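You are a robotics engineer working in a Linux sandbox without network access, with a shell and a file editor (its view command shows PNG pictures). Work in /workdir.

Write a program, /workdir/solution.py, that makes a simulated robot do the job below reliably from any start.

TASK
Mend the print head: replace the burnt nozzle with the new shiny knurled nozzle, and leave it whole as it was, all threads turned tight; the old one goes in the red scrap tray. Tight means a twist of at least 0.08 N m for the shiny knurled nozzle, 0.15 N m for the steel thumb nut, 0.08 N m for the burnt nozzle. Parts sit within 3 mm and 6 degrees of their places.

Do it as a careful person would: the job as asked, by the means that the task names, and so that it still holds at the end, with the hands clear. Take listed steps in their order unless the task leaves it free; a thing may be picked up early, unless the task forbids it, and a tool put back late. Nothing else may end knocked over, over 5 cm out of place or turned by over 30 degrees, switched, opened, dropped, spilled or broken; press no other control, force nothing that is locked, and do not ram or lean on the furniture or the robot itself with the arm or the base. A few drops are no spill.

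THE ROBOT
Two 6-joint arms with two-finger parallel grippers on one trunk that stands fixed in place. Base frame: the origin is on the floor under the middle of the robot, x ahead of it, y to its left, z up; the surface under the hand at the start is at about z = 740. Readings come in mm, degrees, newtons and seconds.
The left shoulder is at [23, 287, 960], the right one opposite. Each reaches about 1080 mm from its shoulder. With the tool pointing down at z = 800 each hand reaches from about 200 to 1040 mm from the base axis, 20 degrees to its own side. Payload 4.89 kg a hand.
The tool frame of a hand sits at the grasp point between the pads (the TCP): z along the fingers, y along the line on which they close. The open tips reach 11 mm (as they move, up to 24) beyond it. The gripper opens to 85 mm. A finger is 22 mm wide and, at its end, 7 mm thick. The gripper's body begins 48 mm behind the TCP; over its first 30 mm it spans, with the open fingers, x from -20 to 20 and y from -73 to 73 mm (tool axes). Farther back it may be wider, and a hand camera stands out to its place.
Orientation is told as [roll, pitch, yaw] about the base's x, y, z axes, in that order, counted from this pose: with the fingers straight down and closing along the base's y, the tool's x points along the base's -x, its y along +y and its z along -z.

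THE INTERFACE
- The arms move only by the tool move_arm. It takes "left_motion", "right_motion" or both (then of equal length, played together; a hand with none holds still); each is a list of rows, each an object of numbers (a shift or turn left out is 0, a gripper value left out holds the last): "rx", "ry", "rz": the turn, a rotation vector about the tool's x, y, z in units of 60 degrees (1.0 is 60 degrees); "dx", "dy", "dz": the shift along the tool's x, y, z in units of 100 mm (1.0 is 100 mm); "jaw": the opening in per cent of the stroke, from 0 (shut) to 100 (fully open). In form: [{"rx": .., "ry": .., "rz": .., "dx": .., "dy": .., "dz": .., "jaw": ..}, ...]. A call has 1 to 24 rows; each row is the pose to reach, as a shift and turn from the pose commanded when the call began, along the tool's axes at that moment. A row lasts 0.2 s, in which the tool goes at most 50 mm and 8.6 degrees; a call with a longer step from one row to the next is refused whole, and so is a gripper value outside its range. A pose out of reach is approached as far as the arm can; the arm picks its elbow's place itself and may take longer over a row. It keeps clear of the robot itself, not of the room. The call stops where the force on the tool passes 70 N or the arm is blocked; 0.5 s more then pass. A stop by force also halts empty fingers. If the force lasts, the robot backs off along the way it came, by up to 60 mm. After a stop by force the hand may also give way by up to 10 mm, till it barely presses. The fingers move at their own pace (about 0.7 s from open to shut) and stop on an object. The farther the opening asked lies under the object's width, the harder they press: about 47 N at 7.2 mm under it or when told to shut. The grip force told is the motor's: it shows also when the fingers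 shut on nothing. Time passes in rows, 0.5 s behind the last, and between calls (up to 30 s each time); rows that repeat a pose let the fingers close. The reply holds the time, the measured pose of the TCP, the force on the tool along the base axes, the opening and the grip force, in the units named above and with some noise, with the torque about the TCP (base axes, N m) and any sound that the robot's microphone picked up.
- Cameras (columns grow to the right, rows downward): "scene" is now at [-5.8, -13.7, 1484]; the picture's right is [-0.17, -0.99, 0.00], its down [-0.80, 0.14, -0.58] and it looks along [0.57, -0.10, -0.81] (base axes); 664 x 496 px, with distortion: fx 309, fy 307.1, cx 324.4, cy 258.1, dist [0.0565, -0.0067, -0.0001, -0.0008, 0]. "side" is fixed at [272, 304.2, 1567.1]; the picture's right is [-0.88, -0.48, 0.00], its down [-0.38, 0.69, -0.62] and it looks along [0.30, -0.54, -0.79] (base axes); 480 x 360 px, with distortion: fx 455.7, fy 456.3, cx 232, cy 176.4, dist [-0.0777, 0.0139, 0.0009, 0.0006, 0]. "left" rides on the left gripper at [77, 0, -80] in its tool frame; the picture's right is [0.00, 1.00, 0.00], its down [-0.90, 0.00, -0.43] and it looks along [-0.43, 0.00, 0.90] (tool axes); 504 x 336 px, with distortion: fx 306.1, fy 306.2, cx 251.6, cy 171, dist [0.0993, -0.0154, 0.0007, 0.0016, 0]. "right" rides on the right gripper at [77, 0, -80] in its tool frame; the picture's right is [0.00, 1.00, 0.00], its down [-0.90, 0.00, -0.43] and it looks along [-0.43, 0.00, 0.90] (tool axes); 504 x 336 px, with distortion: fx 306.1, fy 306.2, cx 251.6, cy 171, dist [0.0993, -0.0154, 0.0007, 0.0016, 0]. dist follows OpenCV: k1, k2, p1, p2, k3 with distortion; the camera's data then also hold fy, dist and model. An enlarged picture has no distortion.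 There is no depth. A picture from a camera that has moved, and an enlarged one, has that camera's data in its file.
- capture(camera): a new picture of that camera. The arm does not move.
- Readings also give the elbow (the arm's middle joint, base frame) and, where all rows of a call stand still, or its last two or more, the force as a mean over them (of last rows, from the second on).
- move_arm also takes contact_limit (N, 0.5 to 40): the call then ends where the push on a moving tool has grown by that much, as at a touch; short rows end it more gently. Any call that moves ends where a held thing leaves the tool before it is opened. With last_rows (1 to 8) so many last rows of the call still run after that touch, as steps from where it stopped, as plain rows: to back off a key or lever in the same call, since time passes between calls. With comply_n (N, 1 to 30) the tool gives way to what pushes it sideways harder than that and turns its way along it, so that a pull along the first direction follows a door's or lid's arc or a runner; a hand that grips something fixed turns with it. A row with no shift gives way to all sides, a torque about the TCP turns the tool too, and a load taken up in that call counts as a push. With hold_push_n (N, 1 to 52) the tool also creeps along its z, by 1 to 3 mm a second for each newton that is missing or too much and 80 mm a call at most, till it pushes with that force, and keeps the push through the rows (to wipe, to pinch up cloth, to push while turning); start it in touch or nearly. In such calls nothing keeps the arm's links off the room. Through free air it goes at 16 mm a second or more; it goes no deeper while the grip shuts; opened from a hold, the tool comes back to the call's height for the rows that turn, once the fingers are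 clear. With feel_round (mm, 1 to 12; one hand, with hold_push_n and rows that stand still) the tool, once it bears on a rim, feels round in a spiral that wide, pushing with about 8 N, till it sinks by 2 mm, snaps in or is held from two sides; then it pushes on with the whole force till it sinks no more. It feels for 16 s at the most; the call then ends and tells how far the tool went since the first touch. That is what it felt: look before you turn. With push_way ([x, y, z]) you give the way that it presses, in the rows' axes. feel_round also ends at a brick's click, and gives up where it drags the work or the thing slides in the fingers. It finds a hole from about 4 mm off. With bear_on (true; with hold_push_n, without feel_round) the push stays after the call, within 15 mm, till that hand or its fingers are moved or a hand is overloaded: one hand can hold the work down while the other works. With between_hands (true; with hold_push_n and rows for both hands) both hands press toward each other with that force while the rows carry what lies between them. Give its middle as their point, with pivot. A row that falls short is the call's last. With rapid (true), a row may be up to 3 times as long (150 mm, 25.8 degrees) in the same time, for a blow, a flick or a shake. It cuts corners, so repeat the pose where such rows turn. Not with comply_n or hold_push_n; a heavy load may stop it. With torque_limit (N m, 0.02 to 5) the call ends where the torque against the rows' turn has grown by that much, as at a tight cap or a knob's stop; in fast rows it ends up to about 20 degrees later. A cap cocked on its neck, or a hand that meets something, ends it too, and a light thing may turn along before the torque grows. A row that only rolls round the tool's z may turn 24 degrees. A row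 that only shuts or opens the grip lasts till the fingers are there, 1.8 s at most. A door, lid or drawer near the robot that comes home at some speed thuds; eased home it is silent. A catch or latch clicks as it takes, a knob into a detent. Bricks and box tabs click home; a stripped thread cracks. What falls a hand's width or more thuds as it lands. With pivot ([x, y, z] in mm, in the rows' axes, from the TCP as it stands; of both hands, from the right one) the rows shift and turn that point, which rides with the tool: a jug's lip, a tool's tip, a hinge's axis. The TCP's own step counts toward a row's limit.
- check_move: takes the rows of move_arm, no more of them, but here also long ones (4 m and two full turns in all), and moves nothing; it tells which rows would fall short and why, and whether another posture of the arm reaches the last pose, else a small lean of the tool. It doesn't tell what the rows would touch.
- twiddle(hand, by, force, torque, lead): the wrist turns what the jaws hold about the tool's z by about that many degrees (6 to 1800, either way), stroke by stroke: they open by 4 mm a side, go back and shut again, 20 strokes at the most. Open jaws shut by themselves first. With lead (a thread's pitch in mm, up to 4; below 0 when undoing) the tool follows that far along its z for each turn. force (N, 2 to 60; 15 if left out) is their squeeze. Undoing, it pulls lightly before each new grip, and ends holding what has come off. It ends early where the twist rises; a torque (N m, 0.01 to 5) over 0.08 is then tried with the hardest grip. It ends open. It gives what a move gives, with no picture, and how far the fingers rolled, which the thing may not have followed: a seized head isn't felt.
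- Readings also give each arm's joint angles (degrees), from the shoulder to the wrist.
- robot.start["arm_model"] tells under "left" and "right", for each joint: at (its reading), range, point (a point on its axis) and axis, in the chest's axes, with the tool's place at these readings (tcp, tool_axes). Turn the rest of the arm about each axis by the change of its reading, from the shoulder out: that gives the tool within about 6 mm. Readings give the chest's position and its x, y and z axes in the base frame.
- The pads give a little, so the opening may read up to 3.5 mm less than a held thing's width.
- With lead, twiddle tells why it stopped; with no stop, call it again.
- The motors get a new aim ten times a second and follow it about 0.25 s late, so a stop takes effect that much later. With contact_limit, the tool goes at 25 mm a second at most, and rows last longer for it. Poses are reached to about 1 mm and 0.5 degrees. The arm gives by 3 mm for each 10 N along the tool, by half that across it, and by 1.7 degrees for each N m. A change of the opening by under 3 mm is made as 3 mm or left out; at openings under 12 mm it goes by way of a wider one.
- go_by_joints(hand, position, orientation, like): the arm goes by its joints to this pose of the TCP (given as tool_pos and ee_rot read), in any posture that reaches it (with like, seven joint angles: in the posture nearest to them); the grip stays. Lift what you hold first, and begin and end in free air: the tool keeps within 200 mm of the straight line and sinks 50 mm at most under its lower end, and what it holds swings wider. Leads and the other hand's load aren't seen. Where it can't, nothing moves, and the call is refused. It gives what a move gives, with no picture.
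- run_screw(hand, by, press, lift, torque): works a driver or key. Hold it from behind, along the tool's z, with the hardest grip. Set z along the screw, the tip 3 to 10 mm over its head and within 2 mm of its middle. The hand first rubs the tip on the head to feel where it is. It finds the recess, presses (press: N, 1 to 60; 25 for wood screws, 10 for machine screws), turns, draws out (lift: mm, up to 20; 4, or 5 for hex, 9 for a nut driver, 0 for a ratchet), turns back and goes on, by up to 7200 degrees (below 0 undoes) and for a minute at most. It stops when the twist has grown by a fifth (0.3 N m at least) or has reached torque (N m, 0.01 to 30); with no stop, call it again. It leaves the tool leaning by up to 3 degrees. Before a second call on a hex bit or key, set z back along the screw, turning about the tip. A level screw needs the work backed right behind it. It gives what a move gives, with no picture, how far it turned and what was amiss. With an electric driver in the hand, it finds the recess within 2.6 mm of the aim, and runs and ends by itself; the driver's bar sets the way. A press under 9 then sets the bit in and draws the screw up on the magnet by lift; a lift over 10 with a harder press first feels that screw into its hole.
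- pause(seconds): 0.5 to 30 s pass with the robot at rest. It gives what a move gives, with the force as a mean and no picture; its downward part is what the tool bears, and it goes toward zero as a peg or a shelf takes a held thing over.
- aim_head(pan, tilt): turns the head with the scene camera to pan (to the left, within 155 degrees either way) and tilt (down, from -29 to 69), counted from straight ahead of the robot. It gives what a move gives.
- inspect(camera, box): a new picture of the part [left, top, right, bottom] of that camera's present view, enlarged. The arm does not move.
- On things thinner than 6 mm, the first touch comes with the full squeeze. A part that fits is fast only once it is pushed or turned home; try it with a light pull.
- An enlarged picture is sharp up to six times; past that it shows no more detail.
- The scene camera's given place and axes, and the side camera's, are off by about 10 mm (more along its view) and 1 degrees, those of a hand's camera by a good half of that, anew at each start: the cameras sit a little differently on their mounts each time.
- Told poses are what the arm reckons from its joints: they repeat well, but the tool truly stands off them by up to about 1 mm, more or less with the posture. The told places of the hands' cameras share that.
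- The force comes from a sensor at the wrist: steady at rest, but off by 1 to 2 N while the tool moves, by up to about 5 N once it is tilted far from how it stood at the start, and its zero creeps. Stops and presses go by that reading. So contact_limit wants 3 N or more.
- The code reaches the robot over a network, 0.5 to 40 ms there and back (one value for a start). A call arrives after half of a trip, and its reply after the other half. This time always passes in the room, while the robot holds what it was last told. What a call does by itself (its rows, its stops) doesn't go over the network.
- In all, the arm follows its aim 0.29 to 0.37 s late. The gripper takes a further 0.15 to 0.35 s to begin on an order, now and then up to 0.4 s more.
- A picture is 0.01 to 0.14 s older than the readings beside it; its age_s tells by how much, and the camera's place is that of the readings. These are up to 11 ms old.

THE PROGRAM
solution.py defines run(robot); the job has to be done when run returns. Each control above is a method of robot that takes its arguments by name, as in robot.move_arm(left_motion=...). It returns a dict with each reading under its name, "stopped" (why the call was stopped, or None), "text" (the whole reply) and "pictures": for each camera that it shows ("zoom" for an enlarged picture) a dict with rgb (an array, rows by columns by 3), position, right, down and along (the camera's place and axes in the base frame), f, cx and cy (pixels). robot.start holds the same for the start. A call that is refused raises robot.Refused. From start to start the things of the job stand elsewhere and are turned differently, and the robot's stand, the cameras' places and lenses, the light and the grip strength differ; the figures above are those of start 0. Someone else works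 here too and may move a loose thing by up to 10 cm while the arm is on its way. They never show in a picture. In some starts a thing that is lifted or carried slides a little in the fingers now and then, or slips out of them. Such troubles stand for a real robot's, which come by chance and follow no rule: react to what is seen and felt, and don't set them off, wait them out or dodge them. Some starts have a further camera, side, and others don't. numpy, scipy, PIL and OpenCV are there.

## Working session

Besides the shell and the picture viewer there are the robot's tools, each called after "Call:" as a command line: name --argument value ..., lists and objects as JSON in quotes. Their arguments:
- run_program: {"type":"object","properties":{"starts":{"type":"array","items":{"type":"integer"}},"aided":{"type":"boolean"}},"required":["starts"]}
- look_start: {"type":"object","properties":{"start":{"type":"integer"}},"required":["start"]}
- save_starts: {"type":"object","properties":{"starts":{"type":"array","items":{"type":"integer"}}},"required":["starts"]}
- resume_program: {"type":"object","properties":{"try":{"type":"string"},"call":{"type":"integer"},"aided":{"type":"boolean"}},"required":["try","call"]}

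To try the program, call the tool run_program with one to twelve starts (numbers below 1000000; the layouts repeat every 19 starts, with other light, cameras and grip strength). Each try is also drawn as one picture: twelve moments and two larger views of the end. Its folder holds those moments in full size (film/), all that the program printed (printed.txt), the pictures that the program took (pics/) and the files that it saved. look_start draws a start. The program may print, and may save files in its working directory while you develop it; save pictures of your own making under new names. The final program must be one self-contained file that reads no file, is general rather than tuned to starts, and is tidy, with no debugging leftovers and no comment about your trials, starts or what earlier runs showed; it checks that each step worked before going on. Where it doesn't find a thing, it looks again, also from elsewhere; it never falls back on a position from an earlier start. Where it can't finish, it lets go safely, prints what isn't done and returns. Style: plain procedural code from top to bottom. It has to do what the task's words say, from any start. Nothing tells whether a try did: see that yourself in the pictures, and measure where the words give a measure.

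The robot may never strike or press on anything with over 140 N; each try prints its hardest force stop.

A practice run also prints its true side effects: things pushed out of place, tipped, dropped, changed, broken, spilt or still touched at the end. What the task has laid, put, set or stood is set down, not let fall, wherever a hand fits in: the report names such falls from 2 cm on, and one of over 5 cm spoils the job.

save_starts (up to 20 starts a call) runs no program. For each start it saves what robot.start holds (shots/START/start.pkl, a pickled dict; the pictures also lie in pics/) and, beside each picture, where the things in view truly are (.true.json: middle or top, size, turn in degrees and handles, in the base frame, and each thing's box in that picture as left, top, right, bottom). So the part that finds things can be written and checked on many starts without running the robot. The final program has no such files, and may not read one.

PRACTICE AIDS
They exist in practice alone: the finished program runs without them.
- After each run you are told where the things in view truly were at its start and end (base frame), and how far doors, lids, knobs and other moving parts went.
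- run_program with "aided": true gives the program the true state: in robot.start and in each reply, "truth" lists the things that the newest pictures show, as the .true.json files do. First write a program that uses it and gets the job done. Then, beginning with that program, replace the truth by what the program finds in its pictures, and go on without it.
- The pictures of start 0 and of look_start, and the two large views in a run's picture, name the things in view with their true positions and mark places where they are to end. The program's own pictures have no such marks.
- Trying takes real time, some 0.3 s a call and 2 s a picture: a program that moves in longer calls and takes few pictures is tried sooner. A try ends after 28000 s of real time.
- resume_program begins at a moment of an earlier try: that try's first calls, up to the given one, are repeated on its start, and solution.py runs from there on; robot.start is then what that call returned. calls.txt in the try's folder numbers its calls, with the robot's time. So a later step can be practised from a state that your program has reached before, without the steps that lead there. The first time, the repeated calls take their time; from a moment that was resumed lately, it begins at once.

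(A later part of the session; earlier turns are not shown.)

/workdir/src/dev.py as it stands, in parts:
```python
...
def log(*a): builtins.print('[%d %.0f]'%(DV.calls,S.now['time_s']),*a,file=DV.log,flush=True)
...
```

Call:
run_program --starts '[14,0,2,17]' --aided true

```text
start 14: the program ran to its end; ended at 1533 s after 567 calls; force stops 0; side effects: none; picture: runs/023_start14/film.png
truly, at the start (base frame, mm): cooling duct middle [565.0, -10.0, 824.0], turned -90.0 degrees; shiny knurled nozzle middle [619.0, -122.0, 747.0], turned -40.0 degrees; silicone sock middle [565.0, 13.0, 831.0], turned -90.0 degrees; steel thumb nut middle [565.0, -41.0, 826.0], turned -90.0 degrees; burnt nozzle middle [565.0, 13.0, 831.0], turned -90.0 degrees; red scrap tray top [445.0, 80.0, 744.0], turned -90.0 degrees; sun gear middle [492.0, -230.0, 776.0], turned -90.0 degrees; planet gear middle [423.0, -195.0, 751.0], turned -90.0 degrees; ring gear middle [610.0, -240.0, 746.0], turned -90.0 degrees; nozzle stand middle [450.0, -95.0, 752.0], turned -90.0 degrees; planet gear middle [423.0, -270.0, 751.0], turned -79.0 degrees; hand crank middle [490.0, -327.0, 757.0], turned -94.0 degrees; planet gear middle [423.0, -345.0, 751.0], turned -68.0 degrees; print head leaflet middle [823.0, -72.0, 873.0], turned -86.0 degrees; scrap tray middle [445.0, 80.0, 752.0], turned -90.0 degrees; gearbox base middle [605.0, -426.0, 769.0], turned -90.0 degrees
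truly, at the end (base frame, mm): cooling duct middle [565.0, -10.0, 824.0], turned -90.0 degrees; shiny knurled nozzle middle [565.0, 13.0, 831.0], turned 55.0 degrees; silicone sock middle [565.0, 13.0, 831.0], turned -79.0 degrees; steel thumb nut middle [565.0, -41.0, 826.0], turned -26.0 degrees; burnt nozzle middle [445.0, 80.0, 760.0], turned 76.0 degrees; red scrap tray top [445.0, 80.0, 744.0], turned -90.0 degrees; scrap tray middle [445.0, 80.0, 752.0], turned -90.0 degrees; nozzle stand middle [450.0, -95.0, 752.0], turned -90.0 degrees; skate bearing middle [420.0, -583.0, 755.0], turned -90.0 degrees; skate bearing middle [420.0, -529.0, 755.0], turned -90.0 degrees; bearing stand middle [420.0, -610.0, 748.0], turned -90.0 degrees; brass thumb nut middle [495.0, -565.0, 748.0], turned 90.0 degrees; brass thumb nut middle [495.0, -625.0, 748.0], turned 90.0 degrees; shaft cap middle [490.0, -500.0, 747.0], turned 90.0 degrees; planet gear middle [423.0, -195.0, 751.0], turned -90.0 degrees; planet gear middle [423.0, -345.0, 751.0], turned -68.0 degrees
[239] Could not press on the silicone sock: stopped in row 2 (left hand): the held thing left the tool; the commanded pose is now the measured one.
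[253] Could not press on the silicone sock: stopped in row 2 (left hand): the held thing left the tool; the commanded pose is now the measured one.
[281] Could not put on the cooling duct: the cooling duct is no longer where it was.
[296] Could not put on the cooling duct: the fingers did not pass around the cooling duct.
[393] Could not put on the cooling duct: the fingers did not pass around the cooling duct.
[408] Could not put on the cooling duct: the fingers did not pass around the cooling duct.
[434] Could not put on the cooling duct: the cooling duct does not go onto its seat.
[470] Could not put on the cooling duct: the cooling duct does not go onto its seat.

start 0: the program ran to its end; ended at 1513 s after 559 calls; force stops 0; side effects: none; picture: runs/023_start0/film.png
truly, at the start (base frame, mm): cooling duct middle [565.0, -60.0, 824.0], turned -90.0 degrees; shiny knurled nozzle middle [604.0, -88.0, 753.0], turned -50.0 degrees; silicone sock middle [565.0, -37.0, 831.0], turned -90.0 degrees; steel thumb nut middle [565.0, -91.0, 826.0], turned -90.0 degrees; burnt nozzle middle [565.0, -37.0, 831.0], turned -90.0 degrees; red scrap tray top [463.0, -44.0, 744.0], turned 38.0 degrees; sun gear middle [492.0, -280.0, 776.0], turned -90.0 degrees; hand crank middle [490.0, -377.0, 757.0], turned -94.0 degrees; ring gear middle [610.0, -290.0, 746.0], turned -90.0 degrees; planet gear middle [423.0, -395.0, 751.0], turned -68.0 degrees; planet gear middle [423.0, -320.0, 751.0], turned -79.0 degrees; gearbox base middle [605.0, -476.0, 769.0], turned -90.0 degrees; planet gear middle [423.0, -245.0, 751.0], turned -90.0 degrees; shaft cap middle [490.0, -550.0, 747.0], turned 90.0 degrees; nozzle stand middle [450.0, -145.0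, 752.0], turned -90.0 degrees; skate bearing middle [420.0, -579.0, 755.0], turned -90.0 degrees
truly, at the end (base frame, mm): cooling duct middle [565.0, -59.0, 824.0], turned -90.0 degrees; shiny knurled nozzle middle [565.0, -37.0, 831.0], turned -64.0 degrees; silicone sock middle [565.0, -37.0, 831.0], turned -78.0 degrees; steel thumb nut middle [565.0, -91.0, 826.0], turned 40.0 degrees; burnt nozzle middle [463.0, -45.0, 761.0], turned 77.0 degrees; red scrap tray top [463.0, -44.0, 744.0], turned 38.0 degrees; scrap tray middle [463.0, -44.0, 752.0], turned 38.0 degrees; nozzle stand middle [450.0, -145.0, 752.0], turned -90.0 degrees; skate bearing middle [420.0, -579.0, 755.0], turned -90.0 degrees; skate bearing middle [420.0, -633.0, 755.0], turned -90.0 degrees; planet gear middle [423.0, -245.0, 751.0], turned -90.0 degrees; sun gear middle [492.0, -280.0, 776.0], turned -90.0 degrees; shaft cap middle [490.0, -550.0, 747.0], turned 90.0 degrees; brass thumb nut middle [495.0, -615.0, 748.0], turned 90.0 degrees; bearing stand middle [420.0, -660.0, 748.0], turned -90.0 degrees; brass thumb nut middle [495.0, -675.0, 748.0], turned 90.0 degrees
[60] Could not take off the thumb nut: stopped in row 9 (left hand): the held thing left the tool; the commanded pose is now the measured one.
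[76] Could not take off the thumb nut: the jaws shut to 31 mm, not on the thumb nut.
[115] Could not take off the cooling duct: the jaws shut to 30 mm, not on the cooling duct.
[197] Could not screw in the new nozzle: the jaws shut to 18 mm, not on the new nozzle.
[215] Could not screw in the new nozzle: the jaws shut to 18 mm, not on the new nozzle.
[258] Could not screw in the new nozzle: the new nozzle is no longer where it was.
[371] Could not press on the silicone sock: stopped in row 2 (left hand): the held thing left the tool; the commanded pose is now the measured one.
[385] Could not press on the silicone sock: stopped in row 2 (left hand): the held thing left the tool; the commanded pose is now the measured one.
[423] Could not put on the cooling duct: stopped in row 6 (left hand): the held thing left the tool; the commanded pose is now the measured one.
[448] Could not put on the cooling duct: the fingers did not pass around the cooling duct.

start 2: the program ran to its end; ended at 1088 s after 297 calls; force stops 0; side effects: none; picture: runs/023_start2/film.png
truly, at the start (base frame, mm): cooling duct middle [665.0, -10.0, 824.0], turned -90.0 degrees; shiny knurled nozzle middle [757.0, -95.0, 747.0], turned -66.0 degrees; silicone sock middle [665.0, 13.0, 831.0], turned -90.0 degrees; steel thumb nut middle [665.0, -41.0, 826.0], turned -90.0 degrees; burnt nozzle middle [665.0, 13.0, 831.0], turned -90.0 degrees; red scrap tray top [548.0, 43.0, 744.0], turned -95.0 degrees; sun gear middle [592.0, -230.0, 776.0], turned -90.0 degrees; planet gear middle [523.0, -195.0, 751.0], turned -90.0 degrees; planet gear middle [523.0, -270.0, 751.0], turned -79.0 degrees; nozzle stand middle [550.0, -95.0, 752.0], turned -90.0 degrees;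 hand crank middle [590.0, -327.0, 757.0], turned -94.0 degrees; planet gear middle [523.0, -345.0, 751.0], turned -68.0 degrees; ring gear middle [710.0, -240.0, 746.0], turned -90.0 degrees; scrap tray middle [548.0, 43.0, 752.0], turned -95.0 degrees; gearbox base middle [705.0, -426.0, 769.0], turned -90.0 degrees; shaft cap middle [590.0, -500.0, 747.0], turned 90.0 degrees
truly, at the end (base frame, mm): cooling duct middle [665.0, -10.0, 824.0], turned -90.0 degrees; shiny knurled nozzle middle [665.0, 13.0, 831.0], turned 68.0 degrees; silicone sock middle [665.0, 13.0, 831.0], turned -95.0 degrees; steel thumb nut middle [665.0, -41.0, 826.0], turned 83.0 degrees; burnt nozzle middle [548.0, 43.0, 761.0], turned 66.0 degrees; red scrap tray top [548.0, 43.0, 744.0], turned -95.0 degrees; scrap tray middle [548.0, 43.0, 752.0], turned -95.0 degrees; nozzle stand middle [550.0, -95.0, 752.0], turned -90.0 degrees; skate bearing middle [520.0, -583.0, 755.0], turned -90.0 degrees; skate bearing middle [520.0, -529.0, 755.0], turned -90.0 degrees; planet gear middle [523.0, -195.0, 751.0], turned -90.0 degrees; bearing stand middle [520.0, -610.0, 748.0], turned -90.0 degrees; sun gear middle [592.0, -230.0, 776.0], turned -90.0 degrees; brass thumb nut middle [595.0, -565.0, 748.0], turned 90.0 degrees; shaft cap middle [590.0, -500.0, 747.0], turned 90.0 degrees; brass thumb nut middle [595.0, -625.0, 748.0], turned 90.0 degrees

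start 17: the program ran to its end; ended at 1088 s after 294 calls; force stops 0; side effects: none; picture: runs/023_start17/film.png
truly, at the start (base frame, mm): cooling duct middle [665.0, -60.0, 824.0], turned -90.0 degrees; shiny knurled nozzle middle [557.0, -65.0, 747.0], turned -150.0 degrees; silicone sock middle [665.0, -37.0, 831.0], turned -90.0 degrees; steel thumb nut middle [665.0, -91.0, 826.0], turned -90.0 degrees; burnt nozzle middle [665.0, -37.0, 831.0], turned -90.0 degrees; red scrap tray top [758.0, -93.0, 744.0], turned 169.0 degrees; sun gear middle [592.0, -280.0, 776.0], turned -90.0 degrees; planet gear middle [523.0, -245.0, 751.0], turned -90.0 degrees; planet gear middle [523.0, -320.0, 751.0], turned -79.0 degrees; nozzle stand middle [550.0, -145.0, 752.0], turned -90.0 degrees; hand crank middle [590.0, -377.0, 757.0], turned -94.0 degrees; planet gear middle [523.0, -395.0, 751.0], turned -68.0 degrees; ring gear middle [710.0, -290.0, 746.0], turned -90.0 degrees; scrap tray middle [758.0, -93.0, 752.0], turned 169.0 degrees; gearbox base middle [705.0, -476.0, 769.0], turned -90.0 degrees; shaft cap middle [590.0, -550.0, 747.0], turned 90.0 degrees
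truly, at the end (base frame, mm): cooling duct middle [665.0, -60.0, 824.0], turned -90.0 degrees; shiny knurled nozzle middle [665.0, -37.0, 831.0], turned 76.0 degrees; silicone sock middle [665.0, -37.0, 831.0], turned -114.0 degrees; steel thumb nut middle [665.0, -91.0, 826.0], turned -41.0 degrees; burnt nozzle middle [757.0, -93.0, 761.0], turned 76.0 degrees; red scrap tray top [758.0, -93.0, 744.0], turned 169.0 degrees; print head leaflet middle [929.0, -115.0, 873.0], turned -90.0 degrees; scrap tray middle [758.0, -93.0, 752.0], turned 169.0 degrees; ring gear middle [710.0, -290.0, 746.0], turned -90.0 degrees; nozzle stand middle [550.0, -145.0, 752.0], turned -90.0 degrees; skate bearing middle [520.0, -579.0, 755.0], turned -90.0 degrees; sun gear middle [592.0, -280.0, 776.0], turned -90.0 degrees; skate bearing middle [520.0, -633.0, 755.0], turned -90.0 degrees; bearing stand middle [520.0, -660.0, 748.0], turned -90.0 degrees; shaft cap middle [590.0, -550.0, 747.0], turned 90.0 degrees; planet gear middle [523.0, -245.0, 751.0], turned -90.0 degrees
```

```bash
cd /workdir; cat > lg.sh <<'E'
#!/bin/sh
# lg.sh run from to
awk -v a=$2 -v b=$3 '{n=substr($1,2)+0; if(n>=a&&n<=b) print}' runs/$1/log.txt | sed -e 's/the commanded pose is now the measured one//; s/(left hand)//; s/ roll [-0-9.]*//; s/(1 is at the shoulder)//; s/; another posture of the arm reaches the last pose//; s/  */ /g; s/\[ /[/g; s/silicone //g; s/cooling //g; s/thumb //g; s/truetilt/tt/' | cut -c1-${4:-200}
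E
chmod +x lg.sh; ./lg.sh 023_start14 150 567
```

```text
[152 572] pick_up:new nozzle [6.04 -0. -19.33] pitch 68.7 yaw -5.2 w 14.7 q[] err [-1.65 -0.64 -0.85] tt 91
[156 576] check_hold True [6.03 -0.35 -15.94] pitch 72.1 yaw -5.1 w 14.7 gf 49 q[0.40 0.49] err [-2.01 -0.85 2.44] tt 71
[157 576] first_in_reach score 68.5 hand [-89.28 -35.45 24.42] angles [240. 0. 17.89] 
[162 591] move_arm stopped in row 10 : touch F [-1.7, -0.1, 0.2] M -0.08 w 14.7 z 767.9
[162 591] release new nozzle low 3.5 at [-89.27 -35.38 -83.62]
[170 604] examine:new nozzle [-87. -32. 3.] -> [-89.85 -37.51 7.68] tilt 88.5 az -120 yaw 157.3 q[0.60 0.27 0.34] err [-1.1 0.66 0.56] tt 90
[171 604] first_in_reach score 12.1 hand [-92.1 -41.4 25.08] angles [59.92 0. 0. ] [4.5 0. -17.4] pitch -88.5 yaw 97.4
[175 609] still_there:new nozzle True q[0.70] err [-0.71 0.72 0.56] tt 90
[180 616] pick_up:new nozzle [4.26 -0. -17.62] pitch -88.5 yaw 97.4 w 14.7 q[] err [-0.13 -0.03 0.26] tt 90
[183 619] check_hold True [4.26 -0. -17.62] pitch -91.6 yaw 82.7 w 14.7 gf 49 q[0.62 0.68] err [-0.11 0.38 -0.1 ] tt 90
[187 625] check_hold True [4.26 -0. -17.62] pitch -91.5 yaw 83.2 w 14.7 gf 48 q[0.67 0.68] err [-1.05 -0.02 0.48] tt 0
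[189 628] move_arm stopped in row 6 : touch F [2.2, -0.7, -2.1] M -0.27 w 14.7 z 852.8
[190 633] move_arm the left tool went since the first touch: [-0.3, 0.2, 0.0] | stopped in row 3 : it sank and bears again, or is held from two sides; F [1.5, -0.2, -2.3] M -0.18 w 14.3 z 843.2
[190 633] release new nozzle low 79.0 at [0.84 0.14 4.99]
[198 709] twiddle fingers rolled: 1050.0 | strokes: 7 F [-1.1, 0.6, -0.4] M 0.0 w 22.4 z 858.2
[199 756] twiddle fingers rolled: 382.0 | strokes: 5 | stopped: the twist at the wrist rose to the torque asked for F [-1.1, 0.8, -1.2] M 0.01 w 22.4 z 857.6
[200 758] proof 0.02 22.4
[202 760] proof 0.14 14.7
[203 761] tighten:new nozzle 
[209 774] examine:new nozzle [1. 0. 79.] -> [0.02 0.08 94.79] tilt 6.2 az 19 yaw -14.1 q[0.32 0.54] err [-0.79 0.41 -0.44] tt 0
[209 774] >>> Done: screw in the new nozzle.
[214 785] examine:sock [89. 4. -0.] -> [89.67 3.71 12.39] tilt 0.2 az 54 yaw 8.3 q[0.78 0.37] err [0.29 0.2 1.04] tt 0
[215 785] first_in_reach score 14.8 hand [89.67 3.71 31.96] angles [-40. 0. 0.] [-0. -0. -19.57] pitch -0.0 yaw 48.3
[219 791] still_there:sock True q[0.81] err [0.04 0.17 1.04] tt 0
[224 799] pick_up:sock [-0.24 -0. -19.81] pitch -0.0 yaw 48.3 w 15.7 q[] err [-0.34 0.9 0.74] tt 0
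[228 804] check_hold True [-0.24 -0. -19.81] pitch -0.0 yaw 48.3 w 15.7 gf 8 q[] err [-0.18 0.19 0.64] tt 0
[230 809] release sock low 79.6 at [0.31 -0.44 1.69]
[236 820] move_arm heard: snap F [-7.3, 4.8, 29.0] M 0.02 w 10.8 z 866.9
[239 825] move_arm stopped in row 2 : the held thing left the tool; F [-1.5, 0.6, -0.2] M 0.0 w 10.1 z 877.6
[239 825] >>> Could not press on the sock: stopped in row 2 : the held thing left the tool; .
[247 841] examine:sock [0. -0. 80.] -> [0.04 -0.04 90.01] tilt 0.3 az 174 yaw 29.8 q[0.80 0.37] err [-0.35 0.44 -0.34] tt 0
[253 852] move_arm stopped in row 2 : the held thing left the tool; F [-0.7, 0.8, -0.2] M -0.02 w 10.1 z 877.5
[253 852] >>> Could not press on the sock: stopped in row 2 : the held thing left the tool; .
[261 866] examine:sock [0. -0. 78.] -> [-0.06 0.05 90. ] tilt 0.2 az 94 yaw 28.0 q[0.79 0.35] err [-0.44 0.54 -0.35] tt 0
[271 884] examine:sock [-0. 0. 78.] -> [0.1 0. 90.3] tilt 0.4 az -62 yaw 8.6 q[0.76 0.36] err [-0.28 0.49 -0.05] tt 0
[271 884] >>> Done: press on the sock.
[275 892] examine:duct [53. 81. -0.] -> [76.03 80.29 11.32] tilt 1.9 az 87 yaw -0.9 q[0.57 0.45] err [-1.06 0.13 0.86] tt 0
[276 892] first_in_reach score 14.8 hand [76.03 80.29 28.42] angles [-0.94 0. 0. ] [-0. -0. -17.1] pitch 0.1 yaw -0.0
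[281 900] still_there:duct False q[0.05] err [61.94 0.13 0.86] tt 0
[281 900] >>> Could not put on the duct: the duct is no longer where it was.
[288 915] examine:duct [53. 81. -0.] -> [13.4 79.22 10.7 ] tilt 0.1 az -125 yaw 175.8 q[0.39 0.32] err [44.66 -2.95 0.22] tt 0
[289 915] first_in_reach score -18.7 hand [18.77 78.83 25.37] angles [-4.2 0. 35. ] [4. 0. -15.1] pitch -35.1 yaw -180.0
[294 925] still_there:duct True q[0.46] err [44.98 -2.84 0.22] tt 0
[296 928] move_arm stopped in row 10 : touch F [0.4, 1.7, 1.4] M 0.13 w 54.2 z 768.7
[296 928] >>> Could not put on the duct: the fingers did not pass around the duct.
[304 944] examine:duct [36. 78. -0.] -> [13.54 79.36 11.25] tilt 1.3 az 132 yaw 160.4 q[0.39 0.31] err [43.54 -8.78 1.21] tt 0
[305 944] first_in_reach score -25.5 hand [11.21 80.19 25.36] angles [-19.63 0. -20. ] [-2.5 0. -14.1] pitch 18.9 yaw 180.0
[309 952] still_there:duct True q[0.42] err [44.48 -9.44 1.21] tt 0
[314 960] pick_up:duct [-2.82 -0. -14.66] pitch 18.9 yaw 180.0 w 38.8 q[] err [41.57 6.75 -15.31] tt 0
[318 964] check_hold True [-2.82 -0. -14.66] pitch 20.2 yaw 178.8 w 38.8 gf 48 q[0.48 0.45] err [41.36 6.7 -15.81] tt 20
[319 964] first_in_reach score 46.1 hand [45.59 88. 25.79] angles [0. 0. -20.19] 
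[323 974] move_arm stopped in row 14 : touch F [-0.9, -0.2, -0.2] M 0.03 w 38.8 z 765.2
[323 974] release duct low -0.6 at [47.97 87.96 -74.54]
[331 987] examine:duct [71. 87. -1.] -> [46.95 87.75 11.15] tilt 1.6 az -174 yaw 169.1 q[0.41 0.30] err [43.86 2.95 1.27] tt 0
[332 987] first_in_reach score 5.3 hand [48.92 87.37 25.43] angles [-10.9 0. 20. ] [3. 0. -14.1] pitch -21.6 yaw 180.0
[336 995] still_there:duct True q[0.43] err [44.64 2.52 1.27] tt 0
[341 1003] pick_up:duct [2.71 0. -13.85] pitch -21.6 yaw 180.0 w 39.9 q[] err [40.35 10.55 15.68] tt 0
[345 1007] check_hold True [2.71 0. -13.85] pitch -25.2 yaw -179.3 w 39.9 gf 48 q[0.34 0.34] err [39.41 10.93 17.09] tt 20
[346 1007] first_in_reach score 70.7 hand [72.56 80. 25.11] angles [180. 0. 25.17] 
[351 1020] move_arm stopped in row 11 : touch F [-2.0, -0.6, -0.9] M 0.05 w 39.9 z 766.3
[351 1020] release duct low 1.2 at [76.93 80. -72.39]
[359 1035] examine:duct [54. 80. 1.] -> [75.26 79.88 10.97] tilt 1.5 az 18 yaw 65.8 q[0.41 0.30] err [-30.46 -31.33 0.87] tt 0
[360 1035] first_in_reach score 8.0 hand [74.44 78.05 25.25] angles [-114.24 0. 20. ] [3. 0. -14.1] pitch -21.0 yaw 180.0
[364 1041] still_there:duct True q[0.50] err [-30.08 -31.42 0.87] tt 0
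[369 1048] pick_up:duct [3.53 -0. -14.39] pitch -21.0 yaw 180.0 w 39.9 q[] err [40.07 -12.5 15.1 ] tt 0
[373 1052] check_hold True [3.53 -0.11 -16.65] pitch -23.8 yaw -179.3 w 39.9 gf 48 q[0.35 0.37] err [39.52 -12.33 14.95] tt 20
[374 1052] first_in_reach score 74.7 hand [72.5 79.89 28.5 ] angles [180. 0. 23.85] 
[378 1062] move_arm stopped in row 13 : touch F [-1.9, -0.7, -0.1] M 0.03 w 39.9 z 767.2
[378 1062] release duct low -1.2 at [75.7 80.26 -74.45]
[386 1075] examine:duct [53. 80. -1.] -> [76.48 80.39 11.32] tilt 1.4 az -16 yaw 40.3 q[0.39 0.31] err [-37.24 -1.78 1.14] tt 0
[387 1075] first_in_reach score 7.7 hand [74.95 79.1 25.6 ] angles [-139.74 0. 20. ] [3. 0. -14.1] pitch -20.8 yaw -180.0
[391 1081] still_there:duct True q[0.46] err [-37.04 -1.5 1.14] tt 0
[393 1084] move_arm stopped in row 10 : touch F [-1.6, -1.0, 0.8] M -0.02 w 54.2 z 771.3
[393 1084] >>> Could not put on the duct: the fingers did not pass around the duct.
[401 1098] examine:duct [59. 66. -0.] -> [77.66 80.55 11.22] tilt 1.3 az 119 yaw 55.2 q[0.41 0.32] err [-32.67 -6.61 0.96] tt 0
[402 1098] first_in_reach score 7.8 hand [76.51 78.91 25.5 ] angles [-124.79 0. 20. ] [3. 0. -14.1] pitch -20.6 yaw -180.0
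[406 1103] still_there:duct True q[0.47] err [-32.68 -6.44 0.96] tt 0
[408 1106] move_arm stopped in row 10 : touch F [-2.0, 0.0, 0.3] M -0.09 w 54.2 z 773.8
[408 1106] >>> Could not put on the duct: the fingers did not pass around the duct.
[416 1120] examine:duct [65. 62. -0.] -> [78.2 81.12 11.43] tilt 2.0 az 92 yaw 105.2 q[0.38 0.33] err [-13.22 -9.3 1.7 ] tt 0
[417 1120] first_in_reach score 12.8 hand [78.2 81.12 28.53] angles [105.22 0. 0. ] [-0. -0. -17.1] pitch 1.9 yaw -0.0
[422 1131] still_there:duct True q[0.37] err [-13.33 -9.15 1.7 ] tt 0
[427 1139] pick_up:duct [-0.12 0. -17.17] pitch 1.9 yaw -0.0 w 39.5 q[] err [-3.31 13.84 1.62] tt 0
[432 1144] check_hold True [-0.12 -0.1 -19.09] pitch -1.5 yaw 0.1 w 39.5 gf 48 q[0.38 0.38] err [-3.08 13.85 -2. ] tt 0
[434 1149] move_arm stopped in row 14 : touch F [-1.7, 1.0, -0.3] M 0.0 w 39.5 z 858.5
[434 1149] >>> Could not put on the duct: the duct does not go onto its seat.
[437 1151] check_hold True [-0.12 -0.1 -19.09] pitch -1.9 yaw 1.1 w 39.5 gf 49 q[0.38 0.39] err [-3.24 13.55 -2.27] tt 0
[438 1151] first_in_reach score 47.7 hand [79.9 68.74 30.11] angles [90. 0. 1.87] 
[442 1159] move_arm stopped in row 13 : touch F [-1.1, 0.5, 1.0] M -0.01 w 39.5 z 769.2
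[442 1159] release duct low -0.9 at [79.85 67.66 -74.88]
[452 1178] examine:duct [80. 45. -1.] -> [79.02 66.09 11.11] tilt 1.0 az -28 yaw 128.8 q[0.57 0.44] err [-0.15 -0.11 0.26] tt 0
[453 1178] first_in_reach score 10.5 hand [79.02 66.09 28.21] angles [128.8 0. 0. ] [-0. -0. -17.1] pitch -0.9 yaw -0.0
[458 1190] still_there:duct True q[0.60] err [0.3 0.31 0.26] tt 0
[463 1198] pick_up:duct [-0.07 0. -17.09] pitch -0.9 yaw -0.0 w 39.9 q[] err [0.51 -0.06 -0.66] tt 0
[468 1204] check_hold True [-0.07 0. -17.09] pitch -1.5 yaw -0.3 w 39.9 gf 49 q[0.59 0.59] err [0.91 -0.49 -0.47] tt 0
[470 1210] move_arm stopped in row 17 : touch F [-0.2, -0.1, -0.2] M 0.0 w 39.9 z 850.0
[470 1210] >>> Could not put on the duct: the duct does not go onto its seat.
[473 1212] check_hold True [-0.07 0. -17.09] pitch 3.4 yaw -0.4 w 39.9 gf 48 q[0.58 0.58] err [-0.01 0.27 -0.58] tt 5
[474 1212] first_in_reach score 49.1 hand [75.07 80. 28.15] angles [0. 0. -3.35] 
[478 1222] move_arm stopped in row 12 : touch F [-1.0, 0.4, 1.1] M 0.01 w 39.9 z 768.5
[478 1222] release duct low 0.2 at [76.39 79.53 -73.56]
[487 1239] examine:duct [54. 80. 0.] -> [75.58 79.38 11.75] tilt 1.7 az 96 yaw -0.7 q[0.56 0.43] err [-0.5 0.14 1.17] tt 0
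[488 1239] first_in_reach score 14.8 hand [75.58 79.38 28.85] angles [-0.73 0. 0. ] [-0. -0. -17.1] pitch -0.2 yaw 0.0
[493 1248] still_there:duct True q[0.58] err [0.26 0.32 1.17] tt 0
[498 1256] pick_up:duct [-0.25 0. -16.65] pitch -0.2 yaw 0.0 w 39.9 q[] err [0.12 0.24 0.81] tt 0
[503 1262] check_hold True [-0.25 0. -16.65] pitch -1.0 yaw 0.2 w 39.9 gf 49 q[0.58 0.58] err [1.04 0.14 0.08] tt 1
[505 1269] move_arm stopped in row 20 : touch F [-1.2, 0.0, 0.0] M 0.01 w 39.9 z 843.0
[505 1269] release duct low 75.3 at [-0.07 0.01 1.36]
[512 1282] examine:duct [0. -23. 75.] -> [-0.37 0.06 85.48] tilt 0.9 az 18 yaw 90.3 q[0.53 0.35] err [-0.62 0.84 1.08] tt 0
[512 1282] >>> Done: put on the duct.
[517 1294] examine:nut [90. -58. -0.] -> [89.85 -57.28 8.35] tilt 2.5 az 165 yaw 4.6 q[0.55 0.39 0.26] err [0.53 0.2 -0.15] tt 0
[518 1294] first_in_reach score 14.1 hand [89.85 -57.28 30.74] angles [60. 0. 0.] [-0. -0. -22.39] pitch -0.6 yaw -55.4
[523 1305] still_there:nut True q[0.51] err [0.75 0.63 -0.15] tt 0
[528 1314] pick_up:nut [-0.02 0. -21.95] pitch -0.6 yaw -55.4 w 22.0 q[] err [1.24 0.8 -1.74] tt 0
[533 1321] check_hold True [-0.02 0.02 -20.71] pitch 0.4 yaw -55.0 w 22.0 gf 48 q[0.61 0.61] err [-0.17 0.15 -0.11] tt 1
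[535 1324] move_arm stopped in row 7 : touch F [-1.3, 1.0, 0.6] M -0.03 w 22.0 z 854.5
[535 1324] release nut low 84.7 at [0.46 -0.2 5.79]
[542 1396] twiddle fingers rolled: 1050.0 | strokes: 7 F [-1.1, 0.5, 0.9] M -0.01 w 32.9 z 853.3
[543 1458] twiddle fingers rolled: 900.0 | strokes: 6 F [-1.4, 0.9, 0.1] M -0.03 w 32.9 z 851.7
[544 1492] twiddle fingers rolled: 202.0 | strokes: 4 | stopped: the twist at the wrist rose to the torque asked for F [-1.2, 0.1, 0.7] M -0.02 w 33.2 z 851.8
[547 1496] proof 0.19 21.3
[548 1496] proof 0.32 21.3
[549 1498] tighten:nut 
[554 1506] examine:nut [1. -54. 85.] -> [0.18 -53.89 87.23] tilt 2.3 az 89 yaw 1.6 q[0.52 0.36 0.27] err [-0.21 0.54 -0.27] tt 0
[554 1506] >>> Done: screw on the nut.
[559 1518] examine:burnt nozzle [-120. 67. 4.] -> [-120.11 66.34 24.78] tilt 0.7 az 15 yaw 44.3 q[0.32 0.66] err [-0.55 -0.18 0.53] tt 0
[564 1528] examine:scrap tray [-120. 67. -0.] -> [-120.13 66.8 13.26] tilt 3.2 az -68 yaw 88.9 q[0.40] err [-0.52 0.32 0.76] tt 0
[564 1528] >>> Done: see that the burnt nozzle lies in the scrap tray.
```

```bash
cd /workdir && ls && wc -l p/*.py && cat p/1_shapes.py p/2_vision.py
```

```text
__pycache__
cal0.pkl
cal1.pkl
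ds.py
ds2.py
ed.py
exp.py
geo.py
ik.py
lg.sh
lib.py
log.txt
m.png
m2.py
m3.py
mk.sh
mont.py
o1.txt
o2.txt
p
pics
runs
s1.py
shots
solution.py
src
start0
t1.py
t10.py
t11.py
t12.py
t13.py
t14.py
t15.py
t16.py
t17.py
t18.py
t19.py
t2.py
t20.py
t21.py
t22.py
t3.py
t4.py
t5.py
t6.py
t7.py
t8.py
tab.py
v1.py
v2.py
vm.py
  134 p/1_shapes.py
  159 p/2_vision.py
  147 p/3_arm.py
  112 p/4_map.py
  235 p/5_find.py
  224 p/6_hands.py
  177 p/7_job.py
 1188 total
"""Mend the print head with the left arm: nut, duct, sock and burnt nozzle off; new nozzle, sock, duct and nut on.

Lengths are in mm, angles in degrees. A pose is a pair (place, frame). The hand frame has its origin at the TCP,
x pointing away from the hand's camera, y along the closing line and z from the fingers to the wrist;
its orientation is given as angles (yaw, roll, lean).
"""
from types import SimpleNamespace

import cv2
import numpy as np
from scipy import ndimage
from scipy.optimize import least_squares
from scipy.spatial.transform import Rotation

S = SimpleNamespace()  # what the program knows so far
UP = np.array([0., 0., 1.])
TOOL = np.diag([-1., 1., -1.])  # the tool's axes in the hand frame


class Trouble(Exception):
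    """A step could not be done."""


# ---------------------------------------------------------------- geometry

def way(angle):
    return np.array([np.cos(np.radians(angle)), np.sin(np.radians(angle)), 0.])


def heading(vector):
    return np.degrees(np.arctan2(vector[1], vector[0]))


def near(angle, middle):
    return middle + (angle - middle + 180) % 360 - 180


def apart(a, b):
    """Distance as seen from above."""
    return np.linalg.norm((a - b)[..., :2], axis=-1)


def turned(rotation):
    return Rotation.from_rotvec(rotation, degrees=True).as_matrix()


def framed(yaw, roll=0, lean=0):
    return Rotation.from_euler('ZXY', [yaw, roll, lean], degrees=True).as_matrix()


def tilt_of(frame):
    return np.degrees(np.arccos(np.clip(frame[2, 2], -1, 1)))


def pitch_of(frame):
    """How far the frame's z axis is swung about y."""
    return np.degrees(np.arctan2(frame[0, 2], frame[2, 2]))


def circle(radius, z, x=0.):
    turn = np.arange(40) * np.pi / 20
    return np.c_[x + radius * np.cos(turn), radius * np.sin(turn), np.full(40, z)]


def lathe(*profile):
    """Convex pieces of a round body, from points (radius, z) of its profile."""
    return [np.vstack([circle(*a), circle(*b)]) for a, b in zip(profile, profile[1:]) if b[1] > a[1]]


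def block(x0, x1, y, z0, z1):
    return np.array([(x, side * y, z) for x in (x0, x1) for side in (-1, 1) for z in (z0, z1)], float)


def rounded(x, y, radius, z):
    """A rectangle of half-sizes x and y with round corners."""
    points = circle(radius, z)
    return points + np.sign(points + 1e-6) * [x - radius, y - radius, 0]


# ---------------------------------------------------------------- the things
# A part has its origin in the middle of the cylinder that is gripped, with z up as it sits on the head.
#   solids, rims, under: its convex pieces, and the edges that show on its top and on its underside
#   weights: how much the three tones count for its edges;  colour: bounds of its tones against the table's
#   rests: roll, lean and height of its origin for each way it can lie;  seat: that height when it is in place
#   width, opening, squeeze: the jaws on it, clear of it, and as asked to lift it;  depth: the tips past its origin
#   rise: how high it is lifted to clear its seat;  loose: how high it may stand when put on, before it is made fast
#   tight: the twist in N m that makes its thread tight;  pose: where it was last known to be

STUD = 54.  # from the head's axis to the stud, which lies along the head's -x
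NUT = SimpleNamespace(
    name='thumb nut', solids=lathe((7, -9), (7, -4.3), (10.5, -4.3), (10.5, 4.8), (9.5, 6)),
    rims=[circle(9.53, 6.1), circle(3.17, 6)], under=[circle(7, -9), circle(3.17, -9)],
    weights=(1, 1, 1), colour=[(-0.35, 0.15), (-0.3, 0.55), (-3, 3)],
    rests=[(0, 0, 9), (0, 180, 6), (0, 90, 11)], seat=88.,
    width=22.1, opening=32, squeeze=0, depth=1.5, rise=11, loose=8, tight=0.15, pose=None)
DUCT = SimpleNamespace(
    name='cooling duct',
    solids=lathe((20, -11), (20, 6.7), (17.5, 10)) + [block(-33, -15, 9, -11, 0), block(-50, -30, 9.2, -11, -6),
                                                      np.vstack([circle(11.4, z, -STUD) for z in (-11, -6)])],
    rims=[circle(13.6, 9.6), circle(3.2, -6, -STUD)], under=[circle(3.2, -11, -STUD)],
    weights=(1, 1, 0.3), colour=[(0, 0.9), (-1.5, 0.05), (-3, 3)],
    rests=[(0, 0, 11), (0, 180, 10), (90, 0, 20), (-90, 0, 20)], seat=85.,
    width=40., opening=54, squeeze=0, depth=5., rise=33, loose=3, tight=None, pose=None)
SOCK = SimpleNamespace(
    name='silicone sock', solids=lathe((15, -12), (15, -9), (13.15, -9), (13.15, 10.5), (4.25, 13.3)),
    rims=[circle(4.25, 13.3)], under=[circle(15, -12)],
    weights=(1, 1, 0.4), colour=[(-3, -0.25), (0.25, 3), (-3, 3)],
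    rests=[(0, 0, 12), (0, 180, 13.3), (0, 94, 14)], seat=90.,
    width=25.9, opening=42, squeeze=16, depth=4., rise=29, loose=8, tight=None, pose=None)
NEW = SimpleNamespace(
    name='new nozzle',
    solids=lathe((2.1, -20.5), (2.85, -19.5), (2.85, -4.5), (7.4, -4.5), (7.4, 5), (3.4, 5), (3.4, 7.9), (0.6, 12)),
    rims=[], under=[], weights=(1, 1, 0.25), colour=[(0, 0.9), (-3, -0.3), (-3, 3)],
    rests=[(0, 90, 7.3), (0, 134, 8.8), (0, 0, 20.5)], seat=94.5,
    width=14.7, opening=26, squeeze=0, depth=3.5, rise=16, loose=8, tight=0.08, pose=None)
OLD = SimpleNamespace(**dict(vars(NEW), name='burnt nozzle', weights=(1, 1, 1),
                             colour=[(-0.3, 0.6), (-0.3, 0.5), (-4, -0.4)]))
TRAY = SimpleNamespace(
    name='scrap tray', solids=[np.vstack([rounded(36, 31, 5, -12), rounded(42.5, 37.5, 9, 11)])],
    rims=[rounded(39, 34, 6, 11)], under=[], weights=(1, 1, 0.3), colour=[(0.1, 3), (-0.15, 1), (-3, 3)],
    rests=[(0, 0, 12)], pose=None)
PARTS = [NUT, DUCT, SOCK, OLD, NEW]
NOZZLES = [OLD, NEW]

# The fixed head, with its origin on the table: plate, body, fan box, heater boss and stud.
HEAD = SimpleNamespace(solids=[block(-83, 37, 40, 0, 5), block(-66, -20, 13, 0, 74), *lathe((29, 0), (29, 74)),
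                               *lathe((9.5, 74), (9.5, 90)), block(-STUD - 3, -STUD + 3, 3, 74, 90)], pose=None)
# The circles on top of the whole head, on its axis and on the stud, and all that shows of it from above.
MARKS = [SimpleNamespace(solids=[], rims=[circle(4.25, 103.4), circle(13.15, 100.5)], weights=(1, 1, 0.7)),
         SimpleNamespace(solids=[], rims=[circle(3.17, 94), circle(9.53, 94.2)], weights=(1, 1, 1))]
WHOLE = SimpleNamespace(solids=[piece + DUCT.seat * UP for piece in DUCT.solids], weights=(1, 1, 0.5),
                        rims=MARKS[0].rims + [rim - [STUD, 0, 0] for rim in MARKS[1].rims])


# ---------------------------------------------------------------- fitting shapes to pictures

def camera_of(picture):
    """Place and axes of the camera, with the error of its mount (a shift and a turn) taken in."""
    frame = np.array([picture['right'], picture['down'], picture['along']], float)
    return picture['position'] + S.mount_error[:3] @ frame, turned(S.mount_error[3:]) @ frame


def project(picture, points):
    eye, frame = camera_of(picture)
    seen = (points - eye) @ frame.T
    x, y = seen[..., 0] / seen[..., 2], seen[..., 1] / seen[..., 2]
    k1, k2, p1, p2, k3 = picture.get('dist', np.zeros(5))
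    r2 = np.minimum(x * x + y * y, 3)
    gain = 1 + r2 * (k1 + r2 * (k2 + r2 * k3))
    u = x * gain + 2 * p1 * x * y + p2 * (r2 + 2 * x * x)
    v = y * gain + p1 * (r2 + 2 * y * y) + 2 * p2 * x * y
    return np.stack([picture['cx'] + picture['f'] * u, picture['cy'] + picture.get('fy', picture['f']) * v], -1)


def on_level(picture, pixel, z):
    """The point at height z that a pixel shows."""
    eye, frame = camera_of(picture)
    lens = np.array([[picture['f'], 0, picture['cx']], [0, picture.get('fy', picture['f']), picture['cy']], [0, 0, 1.]])
    flat = cv2.undistortPoints(np.array([[pixel]], float), lens, np.array(picture.get('dist', np.zeros(5)), float))
    ray = np.append(flat.ravel(), 1) @ frame
    return eye + ray * (z - eye[2]) / ray[2]


def pixels_per_mm(picture, place):
    eye, frame = camera_of(picture)
    return picture['f'] / ((place - eye) @ frame[2])


def tones(picture, blur=0.7):
    """Logarithms of red to green, of blue to green, and of green."""
    level = np.log(cv2.GaussianBlur(picture['rgb'].astype(np.float32), (0, 0), blur) + 12)
    return np.dstack([level[..., 0] - level[..., 1], level[..., 2] - level[..., 1], level[..., 1]])


def slopes(picture, shape, scale, blur):
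    """The change of tone per mm, along the rows and then along the columns."""
    tone = tones(picture, max(0.7, blur * scale)) * np.float32(shape.weights)
    return np.dstack(np.gradient(tone, axis=(1, 0))) * scale


def across(gradient, normals):
    return np.linalg.norm(gradient[..., :3] * normals[..., :1] + gradient[..., 3:] * normals[..., 1:], axis=-1)


def outline(picture, shape, pose):
    """Points of the shape that show as edges, and their normals in the picture."""
    place, frame = pose
    facing = (camera_of(picture)[0] - place) @ frame[:, 2] > 0
    loops = []
    for piece in shape.solids + (shape.rims if facing else shape.under):
        pixels = project(picture, place + piece @ frame.T)
        order = cv2.convexHull(pixels.astype(np.float32), returnPoints=False).ravel()
        side = np.roll(pixels[order], -1, 0) - pixels[order]
        normal = side[:, ::-1] * [1, -1] / np.linalg.norm(side, axis=1, keepdims=True).clip(1e-9)
        loops.append((piece[order], pixels[order], normal))
    points, normals = [], []
    for i, (corners, _, normal) in enumerate(loops):
        side = np.roll(corners, -1, 0) - corners
        length = np.r_[0, np.cumsum(np.linalg.norm(side, axis=1))]
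        at = np.interp(np.arange(0.3, length[-1], 0.9), length, np.arange(len(length)))
        edge = at.astype(int)
        spots = corners[edge] + side[edge] * (at - edge)[:, None]
        outside = project(picture, place + spots @ frame.T) + 1.5 * normal[edge]
        free = np.ones(len(spots), bool)
        for j, (_, other, outward) in enumerate(loops[:len(shape.solids)]):
            if j != i and i < len(shape.solids):
                free &= (outside @ outward.T - (other * outward).sum(1)).max(1) > 0
        points.append(spots[free])
        normals.append(normal[edge][free])
    return np.vstack(points), np.vstack(normals)


def search(picture, shape, poses, span):
    """The score and pose of the best match among these poses, each slid level by up to span."""
    scale = pixels_per_mm(picture, poses[0][0])
    shrink = min(1., 2.2 / scale)
    gradient = cv2.resize(slopes(picture, shape, scale, 0.45), None, fx=shrink, fy=shrink)
    wide = int(span * scale * shrink) + 1
    answers = []
    for angle in range(0, 180, 15):
        along, other = across(gradient, way(angle)[:2]), across(gradient, way(angle + 90)[:2])
        answers.append(np.pad((along - other).clip(0) / (along + 0.12), 2 * wide + 1))
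    best = (0, poses[0])
    for place, frame in poses:
        points, normals = outline(picture, shape, (place, frame))
        pixels = np.rint((project(picture, place + points @ frame.T) + 0.5) * shrink - 0.5).astype(int) + wide + 1
        total = np.zeros((2 * wide + 1, 2 * wide + 1), np.float32)
        for (u, v), normal in zip(pixels.clip(0), normals):
            window = answers[round(heading(normal) / 15) % 12][v:v + 2 * wide + 1, u:u + 2 * wide + 1]
            if window.shape == total.shape:
                total += window / len(points)
        if total.max() > best[0]:
            row, column = np.unravel_index(total.argmax(), total.shape)
            pixel = project(picture, place) + (np.array([column, row]) - wide) / shrink
            best = (total.max(), (on_level(picture, pixel, place[2]), frame))
    return best


def edges(picture, shape, pose, span):
    """For each point of the outline: its normal, the pixel of the edge within span of it, and how clear that is."""
    scale = pixels_per_mm(picture, pose[0])
    points, normals = outline(picture, shape, pose)
    pixels = project(picture, pose[0] + points @ pose[1].T)
    steps = np.linspace(-span, span, 41)
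    probes = (pixels[:, None] + normals[:, None] * steps[:, None] * scale).astype(np.float32)
    gradient = slopes(picture, shape, scale, 0.18)
    gradient = np.dstack([cv2.remap(gradient[..., k], probes, None, cv2.INTER_LINEAR) for k in range(6)])
    strength = across(gradient, normals[:, None])
    clear = (strength - across(gradient, normals[:, None, ::-1] * [1, -1])).clip(0) / (strength + 0.2)
    peak = (strength >= np.roll(strength, 1, 1)) & (strength >= np.roll(strength, -1, 1))
    peak[:, [0, -1]] = False
    best = np.arange(len(points)), (peak * clear * strength ** 0.3 * np.exp(-0.5 * (steps / span) ** 2)).argmax(1)
    return points, normals / scale, probes[best], clear[best] * peak[best]


def shifted(pose, change):
    return pose[0] + change[:3], turned(change[3:]) @ pose[1]


def misses(picture, pose, found):
    points, normals, pixels, _ = found
    return ((project(picture, pose[0] + points @ pose[1].T) - pixels) * normals).sum(1)


def refine(pictures, shape, pose, freedom):
    """The quality (0 to 1) and pose of the closest fit; freedom holds the likely shifts and turns about x, y, z."""
    def residue(amount):
        trial = shifted(pose, amount * freedom)
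        return np.concatenate([misses(picture, trial, each) for picture, each in zip(pictures, found)])

    amount = np.zeros(6)
    for span in (2., 1.2, 0.7):
        found = [edges(picture, shape, shifted(pose, amount * freedom), span) for picture in pictures]
        clear = np.concatenate([each[3] for each in found])
        amount = least_squares(lambda a: np.r_[residue(a) * clear * 4 / span, a], amount, loss='cauchy').x
    return np.mean(clear * (np.abs(residue(amount)) < 0.45)), shifted(pose, amount * freedom)


def painted(size, corners):
    """A mask of the convex hull of these pixels."""
    mask = np.zeros(size[:2], np.uint8)
    return cv2.fillConvexPoly(mask, cv2.convexHull(np.rint(corners.clip(-2000, 2000)).astype(np.int32)), 1) > 0


def silhouette(picture, solids, pose):
    return np.any([painted(picture['rgb'].shape, project(picture, pose[0] + piece @ pose[1].T)) for piece in solids], 0)


def coloured_like(thing, tone):
    low, high = np.array(thing.colour).T + S.table_tone
    return ((low <= tone) & (tone <= high)).all(-1)
```

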